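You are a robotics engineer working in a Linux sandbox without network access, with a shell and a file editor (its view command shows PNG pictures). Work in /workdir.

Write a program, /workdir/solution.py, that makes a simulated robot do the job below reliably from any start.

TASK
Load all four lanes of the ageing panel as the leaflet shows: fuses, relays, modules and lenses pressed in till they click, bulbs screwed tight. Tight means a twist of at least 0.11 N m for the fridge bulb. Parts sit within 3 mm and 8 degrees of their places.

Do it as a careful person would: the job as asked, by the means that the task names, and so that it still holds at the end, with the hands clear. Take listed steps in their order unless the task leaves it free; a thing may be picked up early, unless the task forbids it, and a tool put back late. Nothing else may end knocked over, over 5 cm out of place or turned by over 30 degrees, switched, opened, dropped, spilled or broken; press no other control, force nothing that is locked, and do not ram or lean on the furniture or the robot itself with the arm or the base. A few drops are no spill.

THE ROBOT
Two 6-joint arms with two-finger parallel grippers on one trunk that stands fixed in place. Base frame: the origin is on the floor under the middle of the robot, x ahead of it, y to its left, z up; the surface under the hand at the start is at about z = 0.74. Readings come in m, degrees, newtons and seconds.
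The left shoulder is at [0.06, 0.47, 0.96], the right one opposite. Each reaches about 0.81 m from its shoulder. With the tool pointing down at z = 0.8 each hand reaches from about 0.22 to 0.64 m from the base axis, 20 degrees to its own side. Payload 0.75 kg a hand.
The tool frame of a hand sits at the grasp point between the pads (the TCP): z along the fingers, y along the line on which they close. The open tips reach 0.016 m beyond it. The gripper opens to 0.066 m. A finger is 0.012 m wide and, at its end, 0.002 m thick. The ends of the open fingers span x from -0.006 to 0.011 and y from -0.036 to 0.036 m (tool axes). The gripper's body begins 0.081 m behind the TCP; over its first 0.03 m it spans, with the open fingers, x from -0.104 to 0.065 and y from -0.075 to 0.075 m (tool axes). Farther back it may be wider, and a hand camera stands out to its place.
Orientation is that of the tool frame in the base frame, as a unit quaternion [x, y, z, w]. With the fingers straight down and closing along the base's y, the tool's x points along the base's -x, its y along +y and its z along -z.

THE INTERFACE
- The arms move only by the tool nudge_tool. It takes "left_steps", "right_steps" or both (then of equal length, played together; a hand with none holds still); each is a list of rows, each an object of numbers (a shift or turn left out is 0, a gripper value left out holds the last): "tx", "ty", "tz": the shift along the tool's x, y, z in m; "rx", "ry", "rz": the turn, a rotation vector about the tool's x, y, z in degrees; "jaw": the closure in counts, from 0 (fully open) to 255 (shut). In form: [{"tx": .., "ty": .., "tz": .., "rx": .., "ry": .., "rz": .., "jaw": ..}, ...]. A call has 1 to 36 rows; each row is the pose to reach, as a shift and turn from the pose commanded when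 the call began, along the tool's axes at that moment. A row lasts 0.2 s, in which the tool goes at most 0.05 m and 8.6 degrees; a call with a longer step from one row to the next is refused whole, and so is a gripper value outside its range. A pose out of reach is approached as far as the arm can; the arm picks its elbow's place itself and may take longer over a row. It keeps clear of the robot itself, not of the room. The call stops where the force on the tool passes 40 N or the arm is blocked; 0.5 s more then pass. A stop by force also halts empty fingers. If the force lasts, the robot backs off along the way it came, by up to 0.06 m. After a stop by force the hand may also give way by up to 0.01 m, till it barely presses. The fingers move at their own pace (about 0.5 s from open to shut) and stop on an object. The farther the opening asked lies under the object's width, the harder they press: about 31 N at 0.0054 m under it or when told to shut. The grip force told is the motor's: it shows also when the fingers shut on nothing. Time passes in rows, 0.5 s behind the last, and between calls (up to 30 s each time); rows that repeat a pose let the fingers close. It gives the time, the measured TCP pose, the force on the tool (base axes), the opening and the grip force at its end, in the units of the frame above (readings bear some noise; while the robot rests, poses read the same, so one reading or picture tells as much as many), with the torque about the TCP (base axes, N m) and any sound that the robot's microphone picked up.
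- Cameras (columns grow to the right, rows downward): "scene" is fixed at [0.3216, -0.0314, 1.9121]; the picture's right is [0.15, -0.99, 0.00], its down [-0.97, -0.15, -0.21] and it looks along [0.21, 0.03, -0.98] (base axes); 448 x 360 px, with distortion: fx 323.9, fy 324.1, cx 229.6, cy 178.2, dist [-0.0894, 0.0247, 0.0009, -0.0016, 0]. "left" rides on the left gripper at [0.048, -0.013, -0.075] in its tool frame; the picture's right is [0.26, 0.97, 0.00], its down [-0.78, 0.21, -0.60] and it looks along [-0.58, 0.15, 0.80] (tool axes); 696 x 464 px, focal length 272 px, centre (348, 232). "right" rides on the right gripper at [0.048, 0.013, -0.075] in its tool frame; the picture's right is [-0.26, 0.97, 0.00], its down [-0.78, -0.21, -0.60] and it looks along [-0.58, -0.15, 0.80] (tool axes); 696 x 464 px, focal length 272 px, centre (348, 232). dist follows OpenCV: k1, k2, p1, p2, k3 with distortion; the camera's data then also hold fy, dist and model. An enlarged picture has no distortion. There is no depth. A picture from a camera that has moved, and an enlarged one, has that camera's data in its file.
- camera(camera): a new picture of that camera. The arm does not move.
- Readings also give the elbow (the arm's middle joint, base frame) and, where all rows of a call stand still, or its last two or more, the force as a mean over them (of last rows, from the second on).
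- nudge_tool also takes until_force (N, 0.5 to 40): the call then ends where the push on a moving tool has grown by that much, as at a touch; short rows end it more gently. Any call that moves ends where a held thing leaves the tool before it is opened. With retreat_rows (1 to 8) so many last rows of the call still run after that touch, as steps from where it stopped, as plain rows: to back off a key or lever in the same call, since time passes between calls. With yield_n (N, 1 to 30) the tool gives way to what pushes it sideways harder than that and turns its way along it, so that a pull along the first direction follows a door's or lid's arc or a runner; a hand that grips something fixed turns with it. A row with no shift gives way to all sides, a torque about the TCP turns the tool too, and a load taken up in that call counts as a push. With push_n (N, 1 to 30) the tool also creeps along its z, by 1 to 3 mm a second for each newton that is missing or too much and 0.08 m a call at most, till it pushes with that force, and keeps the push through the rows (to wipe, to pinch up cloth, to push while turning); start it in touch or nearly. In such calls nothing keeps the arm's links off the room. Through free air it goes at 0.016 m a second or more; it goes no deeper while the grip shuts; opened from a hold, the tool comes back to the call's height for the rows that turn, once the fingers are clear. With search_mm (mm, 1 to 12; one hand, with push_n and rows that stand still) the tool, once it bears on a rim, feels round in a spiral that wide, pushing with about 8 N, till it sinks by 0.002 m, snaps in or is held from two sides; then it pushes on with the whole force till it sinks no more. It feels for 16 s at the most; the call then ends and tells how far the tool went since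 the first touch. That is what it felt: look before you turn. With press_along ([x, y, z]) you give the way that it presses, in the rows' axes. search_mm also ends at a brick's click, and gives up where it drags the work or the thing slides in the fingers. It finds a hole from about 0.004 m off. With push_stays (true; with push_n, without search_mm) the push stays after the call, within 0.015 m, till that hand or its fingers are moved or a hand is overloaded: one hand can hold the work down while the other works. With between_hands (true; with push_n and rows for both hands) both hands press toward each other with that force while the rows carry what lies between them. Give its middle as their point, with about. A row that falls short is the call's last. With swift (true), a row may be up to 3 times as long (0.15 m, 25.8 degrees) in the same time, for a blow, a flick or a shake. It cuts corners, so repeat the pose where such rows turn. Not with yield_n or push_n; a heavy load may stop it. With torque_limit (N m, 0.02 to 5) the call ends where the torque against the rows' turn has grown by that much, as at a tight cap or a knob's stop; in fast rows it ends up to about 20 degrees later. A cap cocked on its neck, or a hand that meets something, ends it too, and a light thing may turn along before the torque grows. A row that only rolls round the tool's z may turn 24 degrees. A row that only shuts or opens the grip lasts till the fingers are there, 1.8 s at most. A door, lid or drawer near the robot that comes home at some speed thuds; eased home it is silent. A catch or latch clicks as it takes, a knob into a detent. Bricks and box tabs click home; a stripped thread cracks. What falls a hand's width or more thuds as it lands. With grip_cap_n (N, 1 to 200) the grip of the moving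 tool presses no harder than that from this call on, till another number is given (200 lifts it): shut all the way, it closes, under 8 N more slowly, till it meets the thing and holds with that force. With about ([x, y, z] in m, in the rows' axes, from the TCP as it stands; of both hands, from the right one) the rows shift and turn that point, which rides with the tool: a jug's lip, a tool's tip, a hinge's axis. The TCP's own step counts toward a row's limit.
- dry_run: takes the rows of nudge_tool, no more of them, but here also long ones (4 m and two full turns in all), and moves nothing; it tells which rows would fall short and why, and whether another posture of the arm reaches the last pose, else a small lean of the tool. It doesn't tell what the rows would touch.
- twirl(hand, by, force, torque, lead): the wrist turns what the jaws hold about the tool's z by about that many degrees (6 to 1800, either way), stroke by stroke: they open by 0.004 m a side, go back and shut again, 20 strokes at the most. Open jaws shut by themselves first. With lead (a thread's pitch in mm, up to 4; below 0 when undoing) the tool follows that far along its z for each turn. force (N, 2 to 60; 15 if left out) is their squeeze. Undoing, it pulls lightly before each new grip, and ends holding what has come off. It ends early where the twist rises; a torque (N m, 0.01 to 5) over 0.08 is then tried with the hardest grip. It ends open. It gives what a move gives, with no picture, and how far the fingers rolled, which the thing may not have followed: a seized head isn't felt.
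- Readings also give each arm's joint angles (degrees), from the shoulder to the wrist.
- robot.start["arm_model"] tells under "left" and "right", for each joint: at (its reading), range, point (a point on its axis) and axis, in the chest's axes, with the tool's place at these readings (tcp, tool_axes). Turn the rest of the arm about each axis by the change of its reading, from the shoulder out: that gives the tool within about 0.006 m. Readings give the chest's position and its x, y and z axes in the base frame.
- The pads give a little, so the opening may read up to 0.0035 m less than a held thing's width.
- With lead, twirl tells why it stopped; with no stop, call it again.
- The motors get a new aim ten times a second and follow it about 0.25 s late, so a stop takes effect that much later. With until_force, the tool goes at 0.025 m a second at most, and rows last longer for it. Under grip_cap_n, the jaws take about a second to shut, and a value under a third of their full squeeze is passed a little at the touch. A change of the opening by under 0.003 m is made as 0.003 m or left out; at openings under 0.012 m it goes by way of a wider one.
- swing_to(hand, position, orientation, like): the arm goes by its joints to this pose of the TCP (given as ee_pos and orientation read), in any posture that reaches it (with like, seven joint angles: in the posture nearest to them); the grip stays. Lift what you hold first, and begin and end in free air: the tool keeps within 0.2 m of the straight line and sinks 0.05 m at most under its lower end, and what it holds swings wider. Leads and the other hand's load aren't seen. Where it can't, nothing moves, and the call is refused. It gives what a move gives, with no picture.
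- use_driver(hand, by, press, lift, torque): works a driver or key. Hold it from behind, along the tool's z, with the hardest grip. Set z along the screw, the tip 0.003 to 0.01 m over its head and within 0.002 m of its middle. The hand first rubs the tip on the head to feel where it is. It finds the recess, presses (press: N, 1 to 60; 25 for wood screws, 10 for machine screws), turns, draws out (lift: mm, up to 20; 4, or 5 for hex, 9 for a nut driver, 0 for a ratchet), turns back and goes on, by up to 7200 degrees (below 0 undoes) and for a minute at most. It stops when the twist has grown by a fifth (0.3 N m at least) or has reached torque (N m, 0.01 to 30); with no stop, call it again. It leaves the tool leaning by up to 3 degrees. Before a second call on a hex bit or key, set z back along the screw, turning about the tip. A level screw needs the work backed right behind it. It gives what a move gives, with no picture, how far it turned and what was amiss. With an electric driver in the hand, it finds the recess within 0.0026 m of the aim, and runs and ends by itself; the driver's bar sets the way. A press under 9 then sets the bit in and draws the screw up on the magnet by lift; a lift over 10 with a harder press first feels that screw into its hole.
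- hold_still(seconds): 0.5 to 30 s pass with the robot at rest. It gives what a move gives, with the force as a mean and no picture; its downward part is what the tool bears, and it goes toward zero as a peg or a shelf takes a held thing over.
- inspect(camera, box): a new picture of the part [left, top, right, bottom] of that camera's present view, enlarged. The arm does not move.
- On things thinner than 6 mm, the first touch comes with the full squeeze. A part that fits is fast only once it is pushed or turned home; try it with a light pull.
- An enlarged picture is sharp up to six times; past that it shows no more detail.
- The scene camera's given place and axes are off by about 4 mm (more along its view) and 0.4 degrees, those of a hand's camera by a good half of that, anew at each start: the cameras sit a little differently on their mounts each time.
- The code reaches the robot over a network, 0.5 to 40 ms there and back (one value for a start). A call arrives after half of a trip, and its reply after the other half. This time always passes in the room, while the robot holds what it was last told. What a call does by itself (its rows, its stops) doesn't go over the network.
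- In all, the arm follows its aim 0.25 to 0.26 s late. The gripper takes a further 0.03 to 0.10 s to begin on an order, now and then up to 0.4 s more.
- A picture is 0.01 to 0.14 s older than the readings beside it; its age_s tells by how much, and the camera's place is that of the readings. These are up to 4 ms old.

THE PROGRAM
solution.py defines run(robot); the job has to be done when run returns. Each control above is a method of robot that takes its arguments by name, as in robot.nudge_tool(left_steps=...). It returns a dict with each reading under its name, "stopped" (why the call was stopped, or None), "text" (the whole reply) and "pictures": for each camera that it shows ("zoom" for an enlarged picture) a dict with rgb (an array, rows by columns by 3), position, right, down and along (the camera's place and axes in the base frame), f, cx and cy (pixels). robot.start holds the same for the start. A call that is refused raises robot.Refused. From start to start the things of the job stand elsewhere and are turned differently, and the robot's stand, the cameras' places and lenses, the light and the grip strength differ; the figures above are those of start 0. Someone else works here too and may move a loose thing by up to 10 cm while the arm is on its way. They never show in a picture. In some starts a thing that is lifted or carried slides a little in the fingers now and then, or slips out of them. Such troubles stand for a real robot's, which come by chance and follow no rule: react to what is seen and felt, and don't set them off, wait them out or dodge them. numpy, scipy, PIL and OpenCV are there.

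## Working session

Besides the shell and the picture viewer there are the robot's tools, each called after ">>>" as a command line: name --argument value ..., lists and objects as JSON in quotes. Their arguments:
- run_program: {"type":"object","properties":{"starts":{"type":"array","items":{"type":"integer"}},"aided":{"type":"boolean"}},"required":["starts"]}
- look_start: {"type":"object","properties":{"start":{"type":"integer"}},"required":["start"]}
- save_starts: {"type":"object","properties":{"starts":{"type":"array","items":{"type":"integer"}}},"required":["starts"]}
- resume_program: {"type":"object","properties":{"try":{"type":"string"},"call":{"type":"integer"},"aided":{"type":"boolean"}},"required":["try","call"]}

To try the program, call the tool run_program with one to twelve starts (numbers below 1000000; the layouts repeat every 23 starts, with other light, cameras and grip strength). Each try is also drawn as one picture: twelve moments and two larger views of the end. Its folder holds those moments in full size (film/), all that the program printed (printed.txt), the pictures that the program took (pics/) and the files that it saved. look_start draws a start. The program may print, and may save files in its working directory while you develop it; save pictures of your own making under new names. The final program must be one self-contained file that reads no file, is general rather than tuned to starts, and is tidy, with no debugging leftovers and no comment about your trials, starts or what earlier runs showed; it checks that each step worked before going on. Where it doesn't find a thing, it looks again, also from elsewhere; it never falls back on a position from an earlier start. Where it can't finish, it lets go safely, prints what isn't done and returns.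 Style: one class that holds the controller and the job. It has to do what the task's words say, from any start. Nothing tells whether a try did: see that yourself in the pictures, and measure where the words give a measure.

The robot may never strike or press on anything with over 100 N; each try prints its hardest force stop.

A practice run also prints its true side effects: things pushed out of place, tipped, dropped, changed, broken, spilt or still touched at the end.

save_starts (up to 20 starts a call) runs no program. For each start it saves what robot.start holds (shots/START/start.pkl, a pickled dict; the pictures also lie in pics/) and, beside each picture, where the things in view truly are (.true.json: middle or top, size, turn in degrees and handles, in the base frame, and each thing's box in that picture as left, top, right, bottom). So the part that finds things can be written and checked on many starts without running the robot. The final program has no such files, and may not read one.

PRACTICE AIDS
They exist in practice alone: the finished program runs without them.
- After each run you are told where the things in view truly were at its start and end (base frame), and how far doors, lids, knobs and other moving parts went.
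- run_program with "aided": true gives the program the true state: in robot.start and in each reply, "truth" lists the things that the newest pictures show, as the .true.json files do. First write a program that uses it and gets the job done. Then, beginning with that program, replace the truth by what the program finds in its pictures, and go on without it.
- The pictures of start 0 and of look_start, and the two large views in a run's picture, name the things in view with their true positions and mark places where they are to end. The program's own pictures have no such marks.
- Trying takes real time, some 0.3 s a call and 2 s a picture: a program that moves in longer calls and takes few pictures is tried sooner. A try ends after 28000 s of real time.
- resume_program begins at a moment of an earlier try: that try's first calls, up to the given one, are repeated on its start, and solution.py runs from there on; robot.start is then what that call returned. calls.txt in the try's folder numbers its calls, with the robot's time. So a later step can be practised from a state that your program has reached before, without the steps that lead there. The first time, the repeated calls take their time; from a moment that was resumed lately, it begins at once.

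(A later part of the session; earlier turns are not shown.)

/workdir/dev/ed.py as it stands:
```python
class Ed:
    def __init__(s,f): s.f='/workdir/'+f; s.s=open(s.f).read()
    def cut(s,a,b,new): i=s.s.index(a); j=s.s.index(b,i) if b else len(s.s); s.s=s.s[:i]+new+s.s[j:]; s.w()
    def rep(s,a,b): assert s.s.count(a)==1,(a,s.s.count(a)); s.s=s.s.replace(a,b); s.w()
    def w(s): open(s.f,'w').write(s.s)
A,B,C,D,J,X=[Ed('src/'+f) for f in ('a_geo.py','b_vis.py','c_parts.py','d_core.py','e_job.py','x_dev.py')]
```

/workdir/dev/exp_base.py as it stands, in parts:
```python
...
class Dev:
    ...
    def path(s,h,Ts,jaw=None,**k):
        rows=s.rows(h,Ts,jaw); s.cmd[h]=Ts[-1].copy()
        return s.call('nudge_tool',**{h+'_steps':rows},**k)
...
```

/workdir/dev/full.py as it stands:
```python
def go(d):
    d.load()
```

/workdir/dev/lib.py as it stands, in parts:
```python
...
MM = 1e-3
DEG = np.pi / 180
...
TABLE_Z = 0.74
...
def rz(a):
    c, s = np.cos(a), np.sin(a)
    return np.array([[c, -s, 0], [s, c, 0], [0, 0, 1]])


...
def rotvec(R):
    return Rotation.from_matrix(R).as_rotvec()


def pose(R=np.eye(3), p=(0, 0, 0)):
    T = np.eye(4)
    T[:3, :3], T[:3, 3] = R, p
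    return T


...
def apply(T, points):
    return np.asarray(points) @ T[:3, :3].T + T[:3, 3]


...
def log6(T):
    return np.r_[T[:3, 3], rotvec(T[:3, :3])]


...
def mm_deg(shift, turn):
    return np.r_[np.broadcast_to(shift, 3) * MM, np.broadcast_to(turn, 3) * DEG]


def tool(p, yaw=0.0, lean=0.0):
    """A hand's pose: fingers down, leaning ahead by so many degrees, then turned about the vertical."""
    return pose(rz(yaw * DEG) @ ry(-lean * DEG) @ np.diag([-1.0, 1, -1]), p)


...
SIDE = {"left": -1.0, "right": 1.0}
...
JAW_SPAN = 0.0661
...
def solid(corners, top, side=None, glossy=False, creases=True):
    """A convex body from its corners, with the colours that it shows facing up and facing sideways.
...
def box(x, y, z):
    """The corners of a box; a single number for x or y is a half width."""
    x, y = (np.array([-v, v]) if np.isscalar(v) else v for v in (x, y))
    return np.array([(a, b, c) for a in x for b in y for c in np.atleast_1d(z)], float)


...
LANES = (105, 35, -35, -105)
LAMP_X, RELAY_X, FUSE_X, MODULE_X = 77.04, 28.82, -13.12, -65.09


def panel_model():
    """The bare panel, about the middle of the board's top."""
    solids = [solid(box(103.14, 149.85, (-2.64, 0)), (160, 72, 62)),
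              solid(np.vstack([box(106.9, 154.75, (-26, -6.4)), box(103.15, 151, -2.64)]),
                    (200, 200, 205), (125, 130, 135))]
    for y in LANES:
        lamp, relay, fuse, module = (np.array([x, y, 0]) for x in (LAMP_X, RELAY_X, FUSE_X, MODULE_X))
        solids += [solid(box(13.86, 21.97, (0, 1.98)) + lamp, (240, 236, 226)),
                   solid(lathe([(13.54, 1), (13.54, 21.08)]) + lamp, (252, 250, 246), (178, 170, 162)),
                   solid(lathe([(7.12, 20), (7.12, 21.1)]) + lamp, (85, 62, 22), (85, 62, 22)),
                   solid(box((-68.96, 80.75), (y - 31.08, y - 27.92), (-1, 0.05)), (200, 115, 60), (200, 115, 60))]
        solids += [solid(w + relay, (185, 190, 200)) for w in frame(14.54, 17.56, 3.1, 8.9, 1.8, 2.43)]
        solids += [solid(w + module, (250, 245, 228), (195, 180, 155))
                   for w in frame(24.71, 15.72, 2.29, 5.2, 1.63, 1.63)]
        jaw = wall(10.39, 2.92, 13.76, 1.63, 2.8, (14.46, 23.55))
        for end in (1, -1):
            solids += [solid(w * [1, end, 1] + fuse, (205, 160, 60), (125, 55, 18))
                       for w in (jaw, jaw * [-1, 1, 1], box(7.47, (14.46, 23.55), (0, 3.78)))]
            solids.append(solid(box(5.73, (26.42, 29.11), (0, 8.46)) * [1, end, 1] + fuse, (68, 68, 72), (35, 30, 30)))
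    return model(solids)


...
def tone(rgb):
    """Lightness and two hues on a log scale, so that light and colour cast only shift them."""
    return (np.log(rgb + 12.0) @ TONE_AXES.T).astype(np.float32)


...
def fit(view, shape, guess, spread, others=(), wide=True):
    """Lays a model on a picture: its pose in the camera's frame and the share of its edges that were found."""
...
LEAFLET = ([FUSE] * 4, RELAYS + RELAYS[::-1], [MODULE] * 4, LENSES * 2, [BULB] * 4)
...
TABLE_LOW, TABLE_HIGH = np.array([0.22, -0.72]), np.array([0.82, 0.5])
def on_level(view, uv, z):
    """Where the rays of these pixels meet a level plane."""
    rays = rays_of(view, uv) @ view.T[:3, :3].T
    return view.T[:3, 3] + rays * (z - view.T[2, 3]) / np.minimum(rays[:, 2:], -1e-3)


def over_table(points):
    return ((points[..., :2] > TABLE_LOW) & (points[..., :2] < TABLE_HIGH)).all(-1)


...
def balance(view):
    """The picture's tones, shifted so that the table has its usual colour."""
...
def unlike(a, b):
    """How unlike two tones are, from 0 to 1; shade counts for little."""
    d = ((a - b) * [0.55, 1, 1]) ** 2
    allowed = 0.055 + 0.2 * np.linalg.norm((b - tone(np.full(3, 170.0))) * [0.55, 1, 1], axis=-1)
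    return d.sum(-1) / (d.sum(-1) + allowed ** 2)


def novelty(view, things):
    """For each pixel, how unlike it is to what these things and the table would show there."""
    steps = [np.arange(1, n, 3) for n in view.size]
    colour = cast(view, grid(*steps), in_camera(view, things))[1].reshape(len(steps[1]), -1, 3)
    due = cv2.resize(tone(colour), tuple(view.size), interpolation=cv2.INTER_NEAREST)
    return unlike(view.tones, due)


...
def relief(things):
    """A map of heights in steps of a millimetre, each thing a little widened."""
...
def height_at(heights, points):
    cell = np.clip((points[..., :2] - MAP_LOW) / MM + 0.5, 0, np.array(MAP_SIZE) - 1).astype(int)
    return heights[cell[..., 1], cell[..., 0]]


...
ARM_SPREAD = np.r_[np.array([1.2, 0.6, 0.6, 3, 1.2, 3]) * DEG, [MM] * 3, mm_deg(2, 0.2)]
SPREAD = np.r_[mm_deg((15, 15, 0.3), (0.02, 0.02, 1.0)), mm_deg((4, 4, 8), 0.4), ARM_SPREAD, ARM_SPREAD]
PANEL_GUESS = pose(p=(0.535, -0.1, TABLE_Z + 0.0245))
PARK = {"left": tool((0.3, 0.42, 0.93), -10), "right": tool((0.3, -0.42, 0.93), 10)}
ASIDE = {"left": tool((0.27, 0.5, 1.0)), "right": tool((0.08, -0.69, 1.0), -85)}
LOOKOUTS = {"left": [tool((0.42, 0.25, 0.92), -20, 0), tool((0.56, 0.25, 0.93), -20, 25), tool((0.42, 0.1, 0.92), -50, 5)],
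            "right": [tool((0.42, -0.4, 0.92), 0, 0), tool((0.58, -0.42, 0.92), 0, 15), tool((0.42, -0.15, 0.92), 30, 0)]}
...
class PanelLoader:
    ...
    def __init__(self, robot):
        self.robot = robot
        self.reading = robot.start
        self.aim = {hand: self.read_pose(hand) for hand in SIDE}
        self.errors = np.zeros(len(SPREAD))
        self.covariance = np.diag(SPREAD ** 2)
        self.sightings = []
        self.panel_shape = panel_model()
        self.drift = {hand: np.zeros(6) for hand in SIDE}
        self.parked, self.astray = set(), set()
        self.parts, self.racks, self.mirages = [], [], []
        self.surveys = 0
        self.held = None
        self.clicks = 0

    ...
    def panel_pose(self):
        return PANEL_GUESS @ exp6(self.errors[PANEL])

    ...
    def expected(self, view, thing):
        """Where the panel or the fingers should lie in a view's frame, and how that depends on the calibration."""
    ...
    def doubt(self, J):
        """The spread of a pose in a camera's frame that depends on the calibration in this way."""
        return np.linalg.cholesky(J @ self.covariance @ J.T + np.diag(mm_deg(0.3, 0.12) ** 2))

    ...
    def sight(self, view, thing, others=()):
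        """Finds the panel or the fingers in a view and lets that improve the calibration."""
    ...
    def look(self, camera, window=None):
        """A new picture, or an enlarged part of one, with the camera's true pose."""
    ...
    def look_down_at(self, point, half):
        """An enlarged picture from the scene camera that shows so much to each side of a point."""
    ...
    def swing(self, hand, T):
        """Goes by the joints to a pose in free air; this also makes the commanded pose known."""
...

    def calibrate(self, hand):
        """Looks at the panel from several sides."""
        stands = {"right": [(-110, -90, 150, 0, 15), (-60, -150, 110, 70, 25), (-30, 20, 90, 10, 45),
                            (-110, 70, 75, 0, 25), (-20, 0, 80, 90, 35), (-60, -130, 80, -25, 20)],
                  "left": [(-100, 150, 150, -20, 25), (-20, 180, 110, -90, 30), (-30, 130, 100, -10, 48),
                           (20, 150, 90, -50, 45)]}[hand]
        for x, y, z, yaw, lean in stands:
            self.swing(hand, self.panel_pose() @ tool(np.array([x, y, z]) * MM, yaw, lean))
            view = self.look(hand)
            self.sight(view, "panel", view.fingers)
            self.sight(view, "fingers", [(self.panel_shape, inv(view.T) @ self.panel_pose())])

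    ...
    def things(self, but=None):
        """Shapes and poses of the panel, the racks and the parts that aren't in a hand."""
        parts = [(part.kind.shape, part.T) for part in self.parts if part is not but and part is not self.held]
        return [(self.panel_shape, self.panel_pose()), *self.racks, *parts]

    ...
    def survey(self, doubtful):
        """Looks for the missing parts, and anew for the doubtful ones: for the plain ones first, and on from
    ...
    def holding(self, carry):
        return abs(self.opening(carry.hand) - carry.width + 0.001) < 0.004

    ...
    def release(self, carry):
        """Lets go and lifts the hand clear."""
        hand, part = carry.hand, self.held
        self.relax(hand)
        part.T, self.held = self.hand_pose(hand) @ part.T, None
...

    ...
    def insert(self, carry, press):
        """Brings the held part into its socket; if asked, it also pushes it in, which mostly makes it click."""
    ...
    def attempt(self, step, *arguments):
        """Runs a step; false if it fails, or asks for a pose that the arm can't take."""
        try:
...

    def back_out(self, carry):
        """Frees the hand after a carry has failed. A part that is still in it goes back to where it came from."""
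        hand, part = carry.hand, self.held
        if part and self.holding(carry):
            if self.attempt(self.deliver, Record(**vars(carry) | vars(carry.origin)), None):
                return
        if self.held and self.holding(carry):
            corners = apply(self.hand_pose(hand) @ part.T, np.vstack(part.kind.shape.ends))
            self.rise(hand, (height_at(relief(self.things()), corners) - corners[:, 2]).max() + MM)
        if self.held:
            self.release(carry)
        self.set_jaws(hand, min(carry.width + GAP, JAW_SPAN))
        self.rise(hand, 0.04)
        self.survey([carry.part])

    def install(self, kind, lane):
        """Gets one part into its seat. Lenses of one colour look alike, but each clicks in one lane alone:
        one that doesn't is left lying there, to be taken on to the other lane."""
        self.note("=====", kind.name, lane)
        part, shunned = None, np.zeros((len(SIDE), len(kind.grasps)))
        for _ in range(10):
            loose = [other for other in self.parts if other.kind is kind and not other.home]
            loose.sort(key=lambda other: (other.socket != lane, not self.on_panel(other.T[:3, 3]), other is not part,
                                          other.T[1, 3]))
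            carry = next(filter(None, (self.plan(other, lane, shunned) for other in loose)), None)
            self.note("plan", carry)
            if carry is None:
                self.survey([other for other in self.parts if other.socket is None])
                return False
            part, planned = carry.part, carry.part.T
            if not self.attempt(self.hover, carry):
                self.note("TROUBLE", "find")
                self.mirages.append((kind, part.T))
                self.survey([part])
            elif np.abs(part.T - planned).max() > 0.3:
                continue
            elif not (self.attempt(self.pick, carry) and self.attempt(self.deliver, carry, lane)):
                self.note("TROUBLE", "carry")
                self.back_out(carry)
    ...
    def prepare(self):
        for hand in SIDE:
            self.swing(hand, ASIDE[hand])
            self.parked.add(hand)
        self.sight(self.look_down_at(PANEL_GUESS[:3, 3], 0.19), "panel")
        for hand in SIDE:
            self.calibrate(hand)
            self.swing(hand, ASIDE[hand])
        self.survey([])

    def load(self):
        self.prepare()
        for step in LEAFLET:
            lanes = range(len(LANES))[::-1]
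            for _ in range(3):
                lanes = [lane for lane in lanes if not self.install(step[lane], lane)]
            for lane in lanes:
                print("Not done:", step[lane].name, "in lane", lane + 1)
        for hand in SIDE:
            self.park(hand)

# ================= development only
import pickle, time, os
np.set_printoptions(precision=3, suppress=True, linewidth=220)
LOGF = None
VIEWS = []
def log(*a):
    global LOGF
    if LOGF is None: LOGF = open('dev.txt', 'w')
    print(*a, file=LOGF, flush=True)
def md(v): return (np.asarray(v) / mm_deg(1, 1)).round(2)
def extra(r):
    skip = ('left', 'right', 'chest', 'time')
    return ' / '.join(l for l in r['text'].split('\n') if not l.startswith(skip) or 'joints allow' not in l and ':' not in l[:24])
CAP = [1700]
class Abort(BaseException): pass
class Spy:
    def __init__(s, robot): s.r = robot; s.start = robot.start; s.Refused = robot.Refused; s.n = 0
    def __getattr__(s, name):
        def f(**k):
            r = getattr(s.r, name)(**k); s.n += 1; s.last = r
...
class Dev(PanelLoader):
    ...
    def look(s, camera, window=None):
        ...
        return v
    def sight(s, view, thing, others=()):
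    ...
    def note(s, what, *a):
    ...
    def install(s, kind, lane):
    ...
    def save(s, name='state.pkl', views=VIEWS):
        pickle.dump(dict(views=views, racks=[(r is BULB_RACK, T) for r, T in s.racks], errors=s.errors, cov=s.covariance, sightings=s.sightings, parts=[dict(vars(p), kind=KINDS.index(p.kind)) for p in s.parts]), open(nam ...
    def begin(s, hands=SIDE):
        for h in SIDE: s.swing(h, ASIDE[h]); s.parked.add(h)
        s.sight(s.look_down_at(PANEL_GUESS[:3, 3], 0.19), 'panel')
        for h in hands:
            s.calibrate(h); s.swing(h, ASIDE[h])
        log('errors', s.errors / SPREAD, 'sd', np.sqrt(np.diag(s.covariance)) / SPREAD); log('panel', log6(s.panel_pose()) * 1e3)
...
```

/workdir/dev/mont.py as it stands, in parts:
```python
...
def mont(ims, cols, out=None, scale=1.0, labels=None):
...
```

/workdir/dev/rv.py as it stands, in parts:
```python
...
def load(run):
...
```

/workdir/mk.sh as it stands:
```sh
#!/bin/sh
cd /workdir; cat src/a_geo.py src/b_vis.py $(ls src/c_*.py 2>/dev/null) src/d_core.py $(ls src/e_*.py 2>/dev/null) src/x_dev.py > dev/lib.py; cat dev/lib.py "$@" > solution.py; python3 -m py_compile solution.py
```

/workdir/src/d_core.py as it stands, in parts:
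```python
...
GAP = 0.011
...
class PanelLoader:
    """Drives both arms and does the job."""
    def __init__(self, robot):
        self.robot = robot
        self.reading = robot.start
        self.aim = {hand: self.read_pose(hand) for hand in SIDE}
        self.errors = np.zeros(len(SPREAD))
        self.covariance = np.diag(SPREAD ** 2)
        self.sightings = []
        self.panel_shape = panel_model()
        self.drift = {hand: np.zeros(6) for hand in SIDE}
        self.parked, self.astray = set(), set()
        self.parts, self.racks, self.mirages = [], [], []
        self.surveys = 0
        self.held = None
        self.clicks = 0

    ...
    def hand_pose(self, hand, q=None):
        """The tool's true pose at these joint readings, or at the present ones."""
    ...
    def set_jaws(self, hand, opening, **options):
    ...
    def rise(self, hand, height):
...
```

View /workdir/start0/pics/000_scene.png

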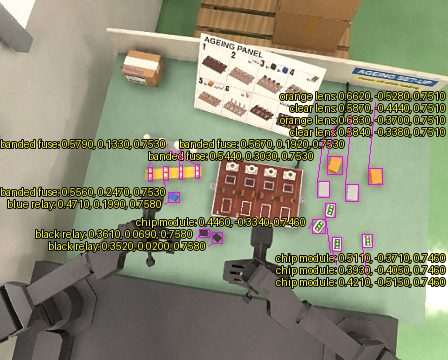

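```bash
cd /workdir; cp -r src dev/src_043pre; cat > /tmp/e1.py <<'EOF'
from ed import *
A.rep('''LAMP_X, RELAY_X, FUSE_X, MODULE_X = 77.04, 28.82, -13.12, -65.09
''','''LAMP_X, RELAY_X, FUSE_X, MODULE_X = 77.04, 28.82, -13.12, -65.09
BOARD_HALF, BOARD_Z, BOARD_COLOUR = (103.14, 149.85), TABLE_Z + 0.0245, np.array([160.0, 72, 62])
''') if 'LAMP_X, RELAY_X' in A.s else B.rep('''LAMP_X, RELAY_X, FUSE_X, MODULE_X = 77.04, 28.82, -13.12, -65.09
''','''LAMP_X, RELAY_X, FUSE_X, MODULE_X = 77.04, 28.82, -13.12, -65.09
BOARD_HALF, BOARD_Z, BOARD_COLOUR = (103.14, 149.85), TABLE_Z + 0.0245, np.array([160.0, 72, 62])
''')
B.rep('solid(box(103.14, 149.85, (-2.64, 0)), (160, 72, 62))','solid(box(*BOARD_HALF, (-2.64, 0)), BOARD_COLOUR)')
C.rep('''def novelty(view, things):''','''def board_poses(view):
    """The two poses of the panel that suit a patch of its board's colour and size, if a view shows one."""
    mask = (unlike(view.tones, tone(BOARD_COLOUR)) < 0.5).astype(np.uint8)
    gap = int(0.03 * view.f / (view.T[2, 3] - BOARD_Z))
    count, labels = cv2.connectedComponents(cv2.dilate(mask, np.ones((gap, gap))))
    for label in range(1, count):
        points = on_level(view, np.argwhere((labels == label) & (mask > 0))[:, ::-1], BOARD_Z)
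        middle, size, yaw = cv2.minAreaRect(points[:, :2].astype(np.float32))
        if np.abs(np.sort(size) / 2 / MM / BOARD_HALF - 1).max() < 0.2:
            yaw += 90 * (size[0] > size[1])
            return [pose(rz(turn * DEG), (*middle, BOARD_Z)) for turn in (yaw, yaw + 180)]
    return []


def novelty(view, things):''')
D.rep('''mm_deg((15, 15, 0.3), (0.02, 0.02, 1.0))''','''mm_deg((15, 15, 0.3), (0.02, 0.02, 2.0))''')
D.rep('''PANEL_GUESS = pose(p=(0.535, -0.1, TABLE_Z + 0.0245))
''','')
D.rep('''LOOKOUTS = {''','''OVERLOOK = {"left": tool((0.3, 0.12, 1.05), -35, 5), "right": tool((0.3, -0.12, 1.05), 15, 5)}
LOOKOUTS = {''')
D.rep('''        self.panel_shape = panel_model()
''','''        self.panel_shape, self.panel_guess = panel_model(), None
''')
D.rep('return PANEL_GUESS @ exp6','return self.panel_guess @ exp6')
D.rep('''    def calibrate(self, hand):''','''    def find_panel(self):
        """Looks for the panel from above, and else with one hand's camera after the other."""
        for camera in ("scene", *SIDE):
            if camera == "scene":
                view = self.look_down_at(np.r_[(TABLE_LOW + TABLE_HIGH) / 2, TABLE_Z], 0.6)
            else:
                self.swing(camera, OVERLOOK[camera])
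                view = self.look(camera)
                self.swing(camera, ASIDE[camera])
            guesses, shares = board_poses(view), []
            if guesses and camera == "scene":
                view = self.look_down_at(guesses[0][:3, 3], 0.19)
            for self.panel_guess in guesses:
                T, J = self.expected(view, "panel")
                shares.append(fit(view, self.panel_shape, T, self.doubt(J), view.fingers).share)
            self.note("panel", camera, shares, guesses and log6(guesses[0]))
            if guesses:
                self.panel_guess = guesses[np.argmax(shares)]
                if self.sight(view, "panel", view.fingers):
                    return
        raise LookupError("the panel isn't to be seen")

    def calibrate(self, hand):''')
J.rep('''        self.sight(self.look_down_at(PANEL_GUESS[:3, 3], 0.19), "panel")
''','''        self.find_panel()
''')
X.rep('''        s.sight(s.look_down_at(PANEL_GUESS[:3, 3], 0.19), 'panel')
''','''        s.find_panel()
''')
X.rep("errors=s.errors, cov","errors=s.errors, panel_guess=s.panel_guess, cov")
EOF
PYTHONPATH=dev:$PYTHONPATH python3 /tmp/e1.py; grep -n "def restore" -A14 dev/*.py | grep -v lib.py | head -40; cat dev/st.py | head -30; cat dev/det4.py
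```

```text
dev/embed.py:5:print('''def restore(d):
dev/embed.py-6-    d.errors=OLD['errors']; d.covariance=OLD['cov']; d.sightings=OLD['sightings']
dev/embed.py-7-    for p in OLD.get('parts',[]):
dev/embed.py-8-        p=Record(**p); p.kind=KINDS[p.kind]; p.rack=p.kind.rests[0].rack if p.rack else None; d.parts.append(p)
dev/embed.py-9-        if p.rack: d.racks.append((p.rack,p.T))
dev/embed.py-10-        if p.T[2,3]<0.3: d.held=p
dev/embed.py-11-''')
--
dev/old.py:3:def restore(d):
dev/old.py-4-    d.errors=OLD['errors']; d.covariance=OLD['cov']; d.sightings=OLD['sightings']
dev/old.py-5-    for p in OLD.get('parts',[]):
dev/old.py-6-        p=Record(**p); p.kind=KINDS[p.kind]; p.rack=p.kind.rests[0].rack if p.rack else None; d.parts.append(p)
dev/old.py-7-        if p.rack: d.racks.append((p.rack,p.T))
dev/old.py-8-        if p.T[2,3]<0.3: d.held=p
dev/old.py-9-
import sys; sys.path.insert(0,'/workdir/dev')
from rv import *
def state(run,n=None):
    R=find(run); fs=sorted(glob.glob(R+'/state_*.pkl')); f=fs[0] if n is None else min(fs,key=lambda f:abs(int(f[-8:-4])-n))
    S=pickle.load(open(f,'rb')); d=PanelLoader(Fake()); d.errors=S['errors']; d.covariance=S['cov']; d.sightings=S['sightings']; d.note=lambda *a:None
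    for p in S['parts']: p=Record(**p); p.kind=KINDS[p.kind]; d.parts.append(p)
    d.racks=[(BULB_RACK if b else FUSE_RACK,T) for b,T in S['racks']]
    return d
import sys; sys.path.insert(0,'/workdir/dev')
from rv import *
NAMES={'banded fuse':FUSE,'blue relay':BLUE_RELAY,'black relay':BLACK_RELAY,'chip module':MODULE,'clear lens':CLEAR_LENS,'orange lens':ORANGE_LENS,'fridge bulb':BULB}
runs=sorted(sum([glob.glob('/workdir/runs/%s*'%p) for p in sys.argv[2:]],[]))
if sys.argv[1]!='all': runs=runs[int(sys.argv[1])::2]
for R in runs:
    d=load(R); t0=time.time(); truth=[]; views=[]
    for n,v in d.V.items():
        if not (v.camera=='scene' and (v.tag=='tile' or '021' not in R and 26<n<47)): continue
        for t in v.truth or []:
            if t['name'] in NAMES and not any(np.allclose(t['centre'],u['centre'],atol=0.003) for u in truth): truth.append(t)
        views.append(get(d,n))
    if not truth:
        import json; truth=[t for t in json.load(open('/workdir/shots/%d/pics/000_scene.true.json'%(int(R.split('start')[1])%23)))['things'] if t['name'] in NAMES]
    d.travel=lambda *a:None; d.overviews=lambda:[views]; got=[]; passes=[]; allfits=[]
    det=d.detect
    def detect(v,a):
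        if v is views[0]: passes.append(len(d.parts))
        f=det(v,a); allfits.extend(f); return f
    d.detect=detect; ad=d.adopt
    def adopt(f,former):
        n=len(d.parts); ad(f,former)
        if len(d.parts)>n: got.append(f)
    d.adopt=adopt; d.survey([])
    ok=lambda f:any(f.kind is NAMES[t['name']] and np.linalg.norm(f.T[:2,3]-t['centre'][:2])<0.016 for t in truth) and f.T[2,2]>0.9 or (f.kind is BULB and f.T[0,3]>0.6 and f.T[1,3]>0.08)
    print(R[14:],len(views),len(truth),'t',round(time.time()-t0),passes,len(d.parts),'low',[(round(float(f.score),2),f.kind.name) for f in sorted(got,key=lambda f:f.score)[:3]],'WRONG',[(f.kind.name,f.T[:2,3].round(2).tolist()) for f in got if not ok(f)],'false',[(round(float(f.score),2),f.kind.name) for f in sorted(allfits,key=lambda f:-f.score) if not ok(f)][:2],flush=True)
    if os.environ.get('V'):
        print('   ',[(f.kind.name[:7],'%.2f %.2f'%(f.share,f.like)) for f in got])
        print('   missed',[(t['name'],t['centre'],[('%.2f %.2f'%(f.share,f.like)) for f in sorted(allfits,key=lambda f:-f.score) if f.kind is NAMES[t['name']] and np.linalg.norm(f.T[:2,3]-t['centre'][:2])<0.016][:3]) for t in truth if not any(np.linalg.norm(f.T[:2,3]-t['centre'][:2])<0.016 for f in got)])
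        print('   false',[(f.kind.name[:7],'%.2f %.2f'%(f.share,f.like)) for f in sorted(allfits,key=lambda f:-f.score) if not ok(f)][:6])
```

```bash
cd /workdir; cat dev/rv.py; ./mk.sh dev/full.py; cat > /tmp/t1.py <<'EOF'
import sys; sys.path.insert(0,'/workdir/dev')
from rv import *
for s in range(40):
    S=pickle.load(open(f'/workdir/shots/{s}/start.pkl','rb')); out=[]
    for cam in ('scene','left','right'):
        p=S['pictures'][cam]; rgb=np.asarray(p['rgb'],np.float32)
        v=Record(camera=cam,rgb=rgb,size=np.array(rgb.shape[1::-1]),f=p['f'],centre=np.array([p['cx'],p['cy']])-0.5,T=pose(np.transpose([p[k] for k in ('right','down','along')]),p['position']))
        v.tones=balance(v); g=board_poses(v)
        out.append((g[0][:2,3].round(3).tolist(), round(rotvec(g[0][:3,:3])[2]/DEG)) if g else None)
    print(s,out)
EOF
python3 /tmp/t1.py
```

```text
import sys,glob,os; sys.path.insert(0,os.path.dirname(__file__))
from lib import *
from mont import mont
def find(run):
    if os.path.isdir(str(run)): return run
    if run in('last',None): return sorted(glob.glob('/workdir/runs/*'))[-1]
    a=str(run).split(':'); return sorted(glob.glob('/workdir/runs/%03d_*%s'%(int(a[0]),'start'+a[1] if len(a)>1 else '')))[-1]
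class Fake:
    def __init__(s): s.start=pickle.load(open('/workdir/shots/0/start.pkl','rb'))
def load(run):
    R=find(run); S=pickle.load(open(R+'/state.pkl','rb')); fs=sorted(glob.glob(R+'/pics/*.png'),key=lambda f:int(os.path.basename(f).split('_')[0])); fs=fs[len(fs)-len(S["views"]):]
    d=PanelLoader(Fake()); d.errors=S['errors']; d.covariance=S['cov']; d.sightings=S['sightings']; d.V={}; d.S=S
    for v,f in zip(S["views"],fs): v=Record(**v); v.file=f; d.V[v.n]=v
    return d
def get(d,n,final=True):
    v=Record(**vars(d.V[n])); v.rgb=cv2.imread(v.file)[...,::-1].astype(np.float32)
    v.fingers=[(finger_model(v.opening),inv(d.mount(v.camera)))] if v.camera in SIDE else []
    if final: v.T=d.camera_pose(v)[0]
    v.tones=balance(v)
    return v
def draw(view,res,scale=1):
    im=np.clip(view.rgb[...,::-1],0,255).astype(np.uint8).copy()
    if scale!=1: im=cv2.resize(im,None,fx=scale,fy=scale,interpolation=cv2.INTER_CUBIC)
    for r in res:
        uv=(r.edge.uv+0.5)*scale-0.5
        for p,h in zip(uv,getattr(r.edge,'hit',np.zeros(len(uv)))):
            cv2.circle(im,(int(p[0]*16),int(p[1]*16)),14,(255,255,0) if h else (255,0,255),-1,cv2.LINE_AA,4)
    return im
if __name__=='__main__':
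    # rv.py run cols scale [crop] n n n
    d=load(sys.argv[1]); a=sys.argv[4:]; crop=a and a[0]=='c'; a=a[1:] if crop else a; ims=[]; ns=[]
    for n in map(int,a):
        n=min(d.V,key=lambda k:abs(k-n-0.1)); im=cv2.imread(d.V[n].file); ns.append(n)
        if crop and d.V[n].camera in SIDE: im=im[40:340,148:548]
        ims.append(im)
    mont(ims,int(sys.argv[2]),'/workdir/v/a.png',float(sys.argv[3]),ns)
0 [([0.534, -0.102], 180), None, ([0.548, -0.125], 179)]
1 [None, None, None]
2 [None, None, None]
3 [([0.527, -0.092], 0), None, ([0.515, -0.115], 177)]
4 [([0.526, -0.1], 180), None, ([0.51, -0.103], 1)]
5 [None, None, ([0.513, -0.118], 173)]
6 [None, None, None]
7 [([0.534, -0.102], 180), None, None]
8 [([0.541, -0.102], 179), None, None]
9 [None, None, None]
10 [None, None, None]
11 [([0.524, -0.106], 180), None, None]
12 [([0.534, -0.1], 180), None, ([0.548, -0.128], 178)]
13 [None, None, ([0.531, -0.105], 178)]
14 [([0.543, -0.099], 0), None, ([0.551, -0.159], 178)]
15 [None, None, ([0.553, -0.131], 177)]
16 [None, None, None]
17 [None, None, None]
18 [([0.545, -0.111], 178), None, ([0.569, -0.121], 2)]
19 [([0.531, -0.127], 180), None, ([0.533, -0.102], 179)]
20 [None, None, None]
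21 [None, None, ([0.542, -0.126], 2)]
22 [([0.532, -0.097], 1), None, ([0.55, -0.109], 178)]
23 [None, None, None]
24 [None, None, ([0.532, -0.105], 179)]
25 [None, None, ([0.524, -0.133], 180)]
26 [([0.54, -0.099], 1), None, ([0.508, -0.103], 178)]
27 [([0.54, -0.092], 180), None, None]
28 [None, None, ([0.508, -0.115], 173)]
29 [None, None, None]
30 [None, None, ([0.498, -0.128], 173)]
31 [None, None, None]
32 [None, None, ([0.569, -0.147], 177)]
33 [None, None, None]
34 [None, None, ([0.547, -0.103], 5)]
35 [None, None, ([0.543, -0.138], 178)]
36 [None, None, None]
37 [None, None, ([0.549, -0.152], 178)]
38 [None, None, ([0.551, -0.126], 176)]
39 [None, None, None]
```

```bash
cd /workdir; cat > /tmp/t2.py <<'EOF'
import sys; sys.path.insert(0,'/workdir/dev')
from rv import *
ims=[]
for s in (1,2,5,6,9,10,16,17):
    S=pickle.load(open(f'/workdir/shots/{s}/start.pkl','rb')); out=[]
    for cam in ('scene',):
        p=S['pictures'][cam]; rgb=np.asarray(p['rgb'],np.float32)
        v=Record(camera=cam,rgb=rgb,size=np.array(rgb.shape[1::-1]),f=p['f'],centre=np.array([p['cx'],p['cy']])-0.5,T=pose(np.transpose([p[k] for k in ('right','down','along')]),p['position']))
        v.tones=balance(v); m=unlike(v.tones,tone(BOARD_COLOUR))<0.5
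        im=rgb[...,::-1].astype(np.uint8).copy(); im[m]=(255,0,255); ims.append(im)
mont(ims,4,'/workdir/v/a.png',0.8,None)
EOF
python3 /tmp/t2.py
```

```text
(no output)
```

View /workdir/v/a.png

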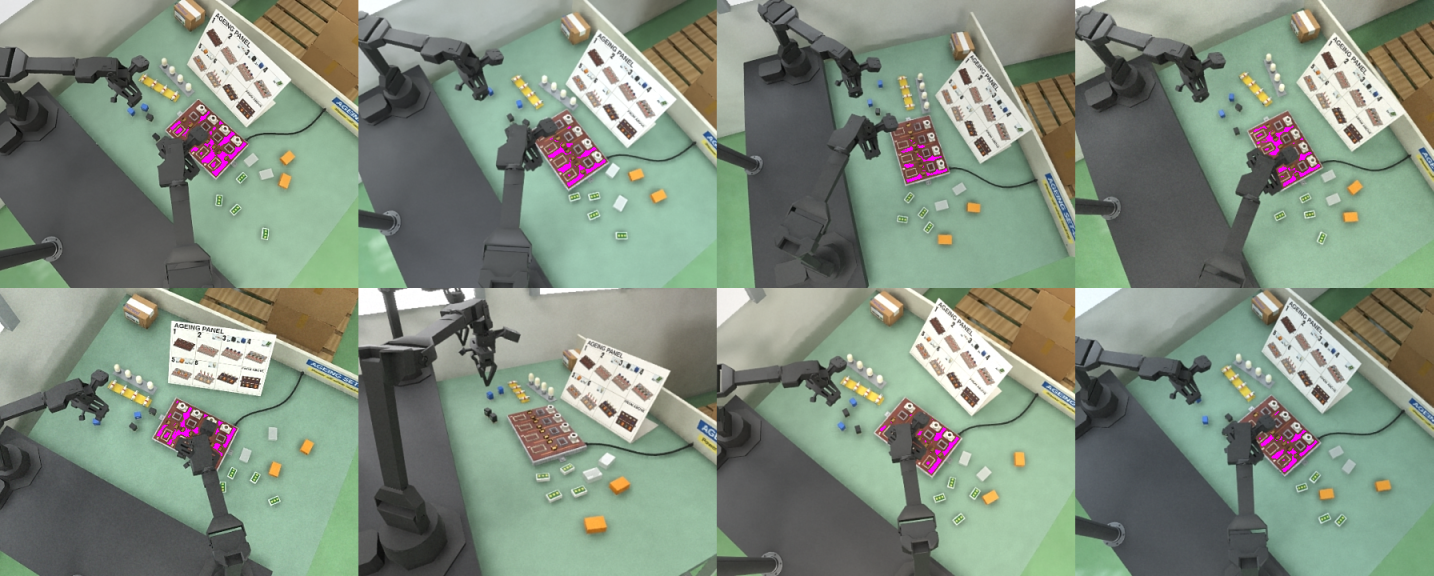

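```bash
cd /workdir; cat > /tmp/e1.py <<'EOF'
from ed import *
C.rep('''    """The two poses of the panel that suit a patch of its board's colour and size, if a view shows one."""
    mask = (unlike(view.tones, tone(BOARD_COLOUR)) < 0.5).astype(np.uint8)
''','''    """The two poses of the panel that suit a red patch of its board's size, if a view shows one."""
    mask = (view.tones @ [0, 1, -0.35] > 0.1).astype(np.uint8)
''')
B.rep('''BOARD_HALF, BOARD_Z, BOARD_COLOUR = (103.14, 149.85), TABLE_Z + 0.0245, np.array([160.0, 72, 62])
''','''BOARD_HALF, BOARD_Z = (103.14, 149.85), TABLE_Z + 0.0245
''')
B.rep('BOARD_COLOUR)','(160, 72, 62))')
EOF
PYTHONPATH=dev:$PYTHONPATH python3 /tmp/e1.py; ./mk.sh dev/full.py; python3 /tmp/t1.py; sed -i 's/m=unlike(v.tones,tone(BOARD_COLOUR))<0.5/m=view_m(v)/; s/^ims=\[\]/ims=[]; view_m=lambda v: v.tones@[0,1,-0.35]>0.1/' /tmp/t2.py; python3 /tmp/t2.py
```

```text
0 [([0.533, -0.101], 0), None, ([0.549, -0.107], 179)]
1 [([0.531, -0.103], 0), None, ([0.534, -0.102], 0)]
2 [([0.541, -0.091], 180), None, ([0.522, -0.111], 0)]
3 [([0.526, -0.091], 0), None, ([0.517, -0.087], 178)]
4 [([0.525, -0.099], 180), None, ([0.51, -0.091], 1)]
5 [([0.548, -0.103], 0), None, ([0.515, -0.116], 173)]
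6 [([0.534, -0.095], 1), None, ([0.543, -0.111], 177)]
7 [([0.535, -0.101], 0), ([1.32, -0.053], 153), ([0.504, -0.1], 175)]
8 [([0.54, -0.101], 0), None, ([0.548, -0.109], 0)]
9 [([0.54, -0.114], 0), ([1.251, -0.038], 160), ([0.569, -0.116], 178)]
10 [([0.532, -0.106], 1), None, ([0.53, -0.114], 1)]
11 [([0.524, -0.106], 0), None, ([0.537, -0.101], 4)]
12 [([0.534, -0.099], 180), None, ([0.549, -0.11], 178)]
13 [([0.536, -0.106], 180), ([1.331, 0.051], 140), ([0.532, -0.093], 178)]
14 [([0.543, -0.099], 0), None, ([0.552, -0.15], 178)]
15 [([0.533, -0.094], 0), None, ([0.554, -0.103], 177)]
16 [([0.53, -0.094], 1), None, ([0.529, -0.073], 179)]
17 [([0.539, -0.095], 0), None, ([0.539, -0.079], 5)]
18 [([0.542, -0.105], 180), None, ([0.569, -0.121], 2)]
19 [([0.531, -0.104], 180), None, ([0.533, -0.101], 179)]
20 [([0.529, -0.107], 0), None, ([0.557, -0.117], 177)]
21 [([0.538, -0.104], 180), None, ([0.542, -0.116], 2)]
22 [([0.531, -0.096], 1), None, ([0.55, -0.108], 178)]
23 [([0.519, -0.106], 0), None, ([0.541, -0.133], 1)]
24 [([0.531, -0.101], 180), None, ([0.534, -0.076], 0)]
25 [([0.537, -0.105], 0), None, ([0.524, -0.107], 0)]
26 [([0.539, -0.099], 1), None, ([0.509, -0.088], 178)]
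27 [([0.541, -0.091], 180), None, ([0.513, -0.093], 1)]
28 [([0.535, -0.1], 0), None, ([0.508, -0.113], 173)]
29 [([0.538, -0.09], 0), None, ([0.542, -0.112], 177)]
30 [([0.538, -0.101], 0), ([1.369, -0.067], 154), ([0.502, -0.104], 174)]
31 [([0.536, -0.097], 180), None, ([0.551, -0.114], 179)]
32 [([0.534, -0.106], 180), ([1.223, 0.013], 164), ([0.571, -0.116], 177)]
33 [([0.534, -0.099], 1), None, ([0.536, -0.095], 0)]
34 [([0.541, -0.094], 180), None, ([0.547, -0.1], 4)]
35 [([0.537, -0.095], 0), None, ([0.542, -0.116], 180)]
36 [([0.541, -0.093], 0), None, ([0.531, -0.091], 179)]
37 [None, None, ([0.549, -0.151], 178)]
38 [([0.536, -0.101], 0), None, ([0.553, -0.1], 177)]
39 [([0.546, -0.113], 0), None, ([0.524, -0.072], 178)]
```

View /workdir/v/a.png

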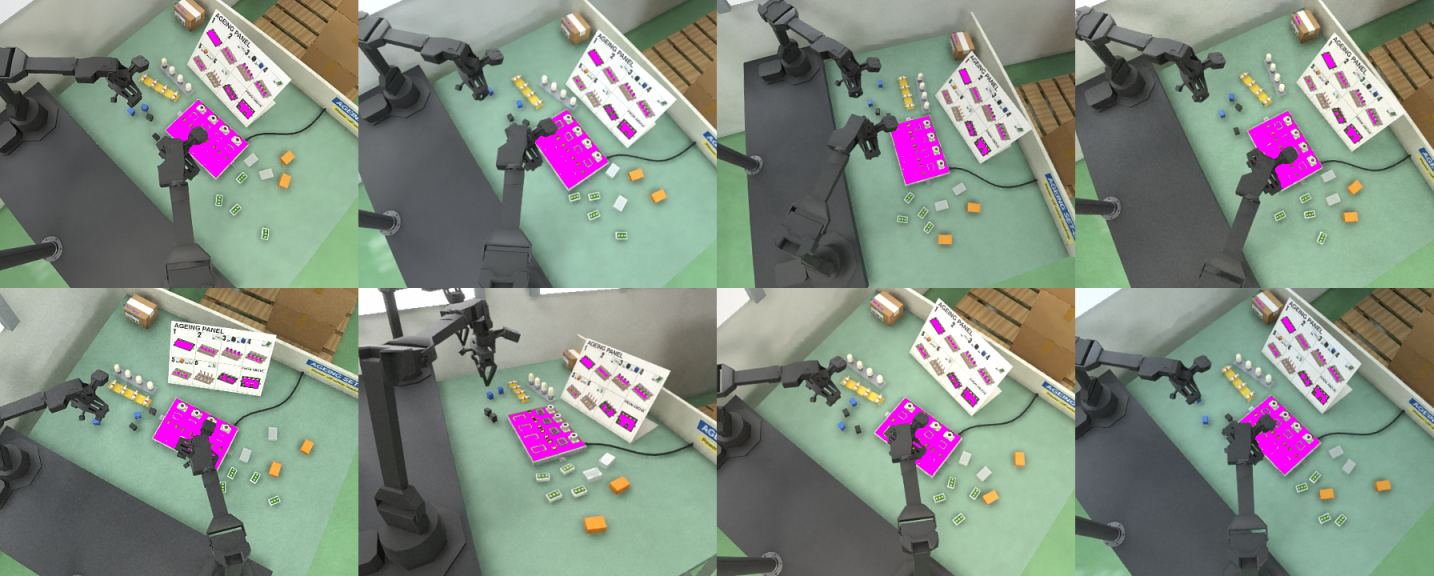

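```bash
cd /workdir; sed -i 's/for s in (1,2,5,6,9,10,16,17)/for s in (37,14,33)/' /tmp/t2.py; python3 /tmp/t2.py
sed -i "s/d.sightings=S\['sightings'\]; d.V={}/d.sightings=S['sightings']; d.panel_guess=S.get('panel_guess',pose(p=(0.535,-0.1,0.7645))); d.V={}/" dev/rv.py
sed -i "s/d.sightings=S\['sightings'\]; d.note/d.sightings=S['sightings']; d.panel_guess=S.get('panel_guess',pose(p=(0.535,-0.1,0.7645))); d.note/" dev/st.py
```

```text
(no output)
```

View /workdir/v/a.png

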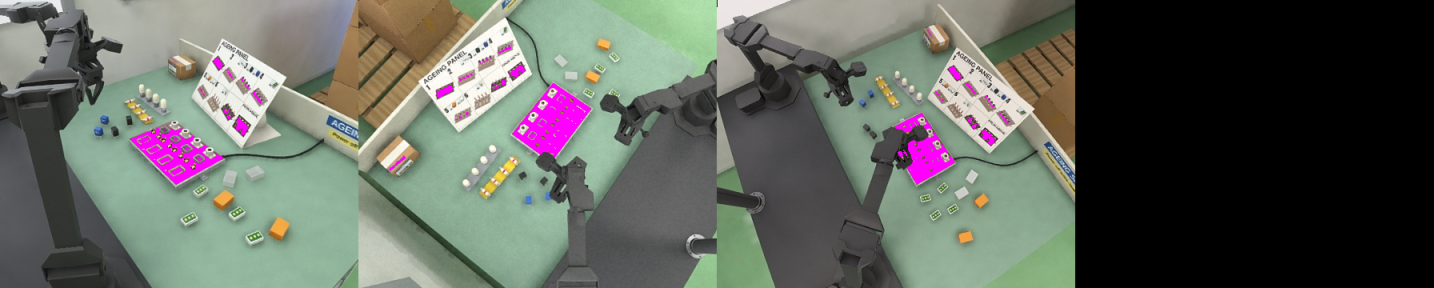

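```bash
cd /workdir; cat > /tmp/e1.py <<'EOF'
from ed import *
C.rep("gap = int(0.03 * view.f / (view.T[2, 3] - BOARD_Z))","gap = 1 + int(0.007 * view.f / (view.T[2, 3] - BOARD_Z))")
C.rep("if np.abs(np.sort(size) / 2 / MM / BOARD_HALF - 1).max() < 0.2:","if over_table(np.array(middle)) and np.abs(np.sort(size) / 2 / MM / BOARD_HALF - 1).max() < 0.2:")
J.cut('''    def back_out(self, carry):''','''    def install(self''','''    def let_go(self):
        """Opens the hand, just over whatever lies below if a part is still in it, and lifts it clear."""
        carry, part = self.carry, self.held
        if part and self.holding(carry):
            corners = apply(self.hand_pose(carry.hand) @ part.T, np.vstack(part.kind.shape.ends))
            self.rise(carry.hand, (height_at(relief(self.things()), corners) - corners[:, 2]).max() + MM)
        if part:
            self.release(carry)
        self.set_jaws(carry.hand, min(carry.width + GAP, JAW_SPAN))
        self.rise(carry.hand, 0.04)

    def back_out(self, carry):
        """Frees the hand after a carry has failed. A part that is still in it goes back to where it came from."""
        if self.held and self.holding(carry):
            if self.attempt(self.deliver, Record(**vars(carry) | vars(carry.origin)), None):
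                return
        self.let_go()
        self.survey([carry.part])

''')
J.rep('''            part, planned = carry.part, carry.part.T
''','''            part, planned, self.carry = carry.part, carry.part.T, carry
''')
D.rep("        self.held = None\n","        self.carry = self.held = None\n")
J.cut('''    def load(self):''',None,'''    def load(self):
        """Goes through the leaflet step by step, and comes back to a lane that didn't work out."""
        self.prepare()
        for step in LEAFLET:
            for _ in range(3):
                for lane in reversed(range(len(LANES))):
                    if not self.done(step[lane], lane) and not self.attempt(self.install, step[lane], lane) and self.held:
                        self.let_go()

    def done(self, kind, lane):
        return any(part.kind is kind and part.socket == lane and part.home for part in self.parts)

    def run(self):
        """Does the job as far as it can be done, takes the hands away and tells what is left."""
        try:
            self.load()
        except Exception as error:
            print("Stopped early:", error)
            if self.carry:
                self.attempt(self.let_go)
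        for hand in SIDE:
            self.attempt(self.park, hand)
        left = [f"{kind.name} in lane {lane + 1}" for step in LEAFLET for lane, kind in enumerate(step)
                if not self.done(kind, lane)]
        print("Not done: " + ", ".join(left) if left else "All four lanes are loaded.")


def run(robot):
    PanelLoader(robot).run()
''')
EOF
PYTHONPATH=dev:$PYTHONPATH python3 /tmp/e1.py; cat > dev/full.py <<'EOF'
def go(d):
    d.run()
EOF
./mk.sh dev/full.py; python3 /tmp/t1.py | awk '{print $1,$2,$3,$4}' | tr '\n' ' '
```

```text
0 [([0.533, -0.101], 0), 1 [([0.531, -0.103], 0), 2 [([0.541, -0.091], 180), 3 [([0.526, -0.091], 0), 4 [([0.525, -0.099], 180), 5 [([0.548, -0.103], 0), 6 [([0.534, -0.095], 1), 7 [([0.535, -0.101], 0), 8 [([0.54, -0.101], 0), 9 [None, None, ([0.569, 10 [([0.532, -0.106], 1), 11 [([0.524, -0.106], 0), 12 [([0.534, -0.099], 180), 13 [([0.536, -0.106], 180), 14 [([0.543, -0.099], 0), 15 [([0.533, -0.094], 0), 16 [None, None, ([0.529, 17 [([0.539, -0.095], 0), 18 [([0.542, -0.105], 180), 19 [([0.531, -0.104], 180), 20 [None, None, ([0.557, 21 [([0.538, -0.104], 180), 22 [([0.531, -0.096], 1), 23 [([0.519, -0.106], 0), 24 [None, None, ([0.534, 25 [None, None, ([0.524, 26 [([0.539, -0.099], 1), 27 [([0.541, -0.091], 180), 28 [([0.535, -0.1], 0), 29 [([0.538, -0.09], 0), 30 [([0.538, -0.101], 0), 31 [([0.536, -0.097], 180), 32 [([0.534, -0.106], 180), 33 [None, None, ([0.536, 34 [([0.541, -0.094], 180), 35 [([0.537, -0.095], 0), 36 [([0.541, -0.118], 0), 37 [([0.541, -0.114], 180), 38 [([0.536, -0.101], 0), 39 [([0.546, -0.113], 0), 
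```

```bash
cd /workdir; grep -il "slip\|left the\|leaves\|thud" runs/*/dev.txt runs/*/calls.txt | wc -l; grep -i -h -o "[A-Za-z ,:]*\(slip\|left the\|leaves\|thud\)[A-Za-z ,]*" runs/*/dev.txt | sort | uniq -c | sort -rn | head; for r in runs/03[5-9]_* runs/04*; do n=$(grep -i -c "slip\|left the\|leaves\|thud" $r/dev.txt); [ $n -gt 0 ] && echo $r $(grep -i "slip\|left the\|leaves\|thud\|=====" $r/dev.txt | grep -i -B1 "slip\|left the\|leaves\|thud" | cut -c1-75 | tr '\n' '|'); done; python3 -c "import pyflakes" 
```

```text
4
      3 : the held thing left the tool
      1  heard: thud 
      1  heard: thud
runs/035_start0 ===== fuse 3| #667 nu r 1 t 902.0 p 500.6 -239.1 1035.4 F 8 1 -7 M 0.14 -0.06 0.05 w |
runs/035_start2 ===== black relay 2| #2045 nu r 1 t 3521.7 p 551.0 -158.5 971.7 F 2 2 -4 M 0.08 -0.04 0.15 w|--| ===== bulb 0| #6619 nu l 12 t 11964.8 p 622.4 7.7 846.4 F -10 12 2 M -0.17 -0.05 -0.0|
runs/042_start20 ===== bulb 2| #751 nu l 5 t 1170.5 p 650.4 206.2 820.1 F -1 0 0 M -0.09 -0.04 -0.12 w|Traceback (most recent call last):
  File "<string>", line 1, in <module>
    import pyflakes
ModuleNotFoundError: No module named 'pyflakes'
```

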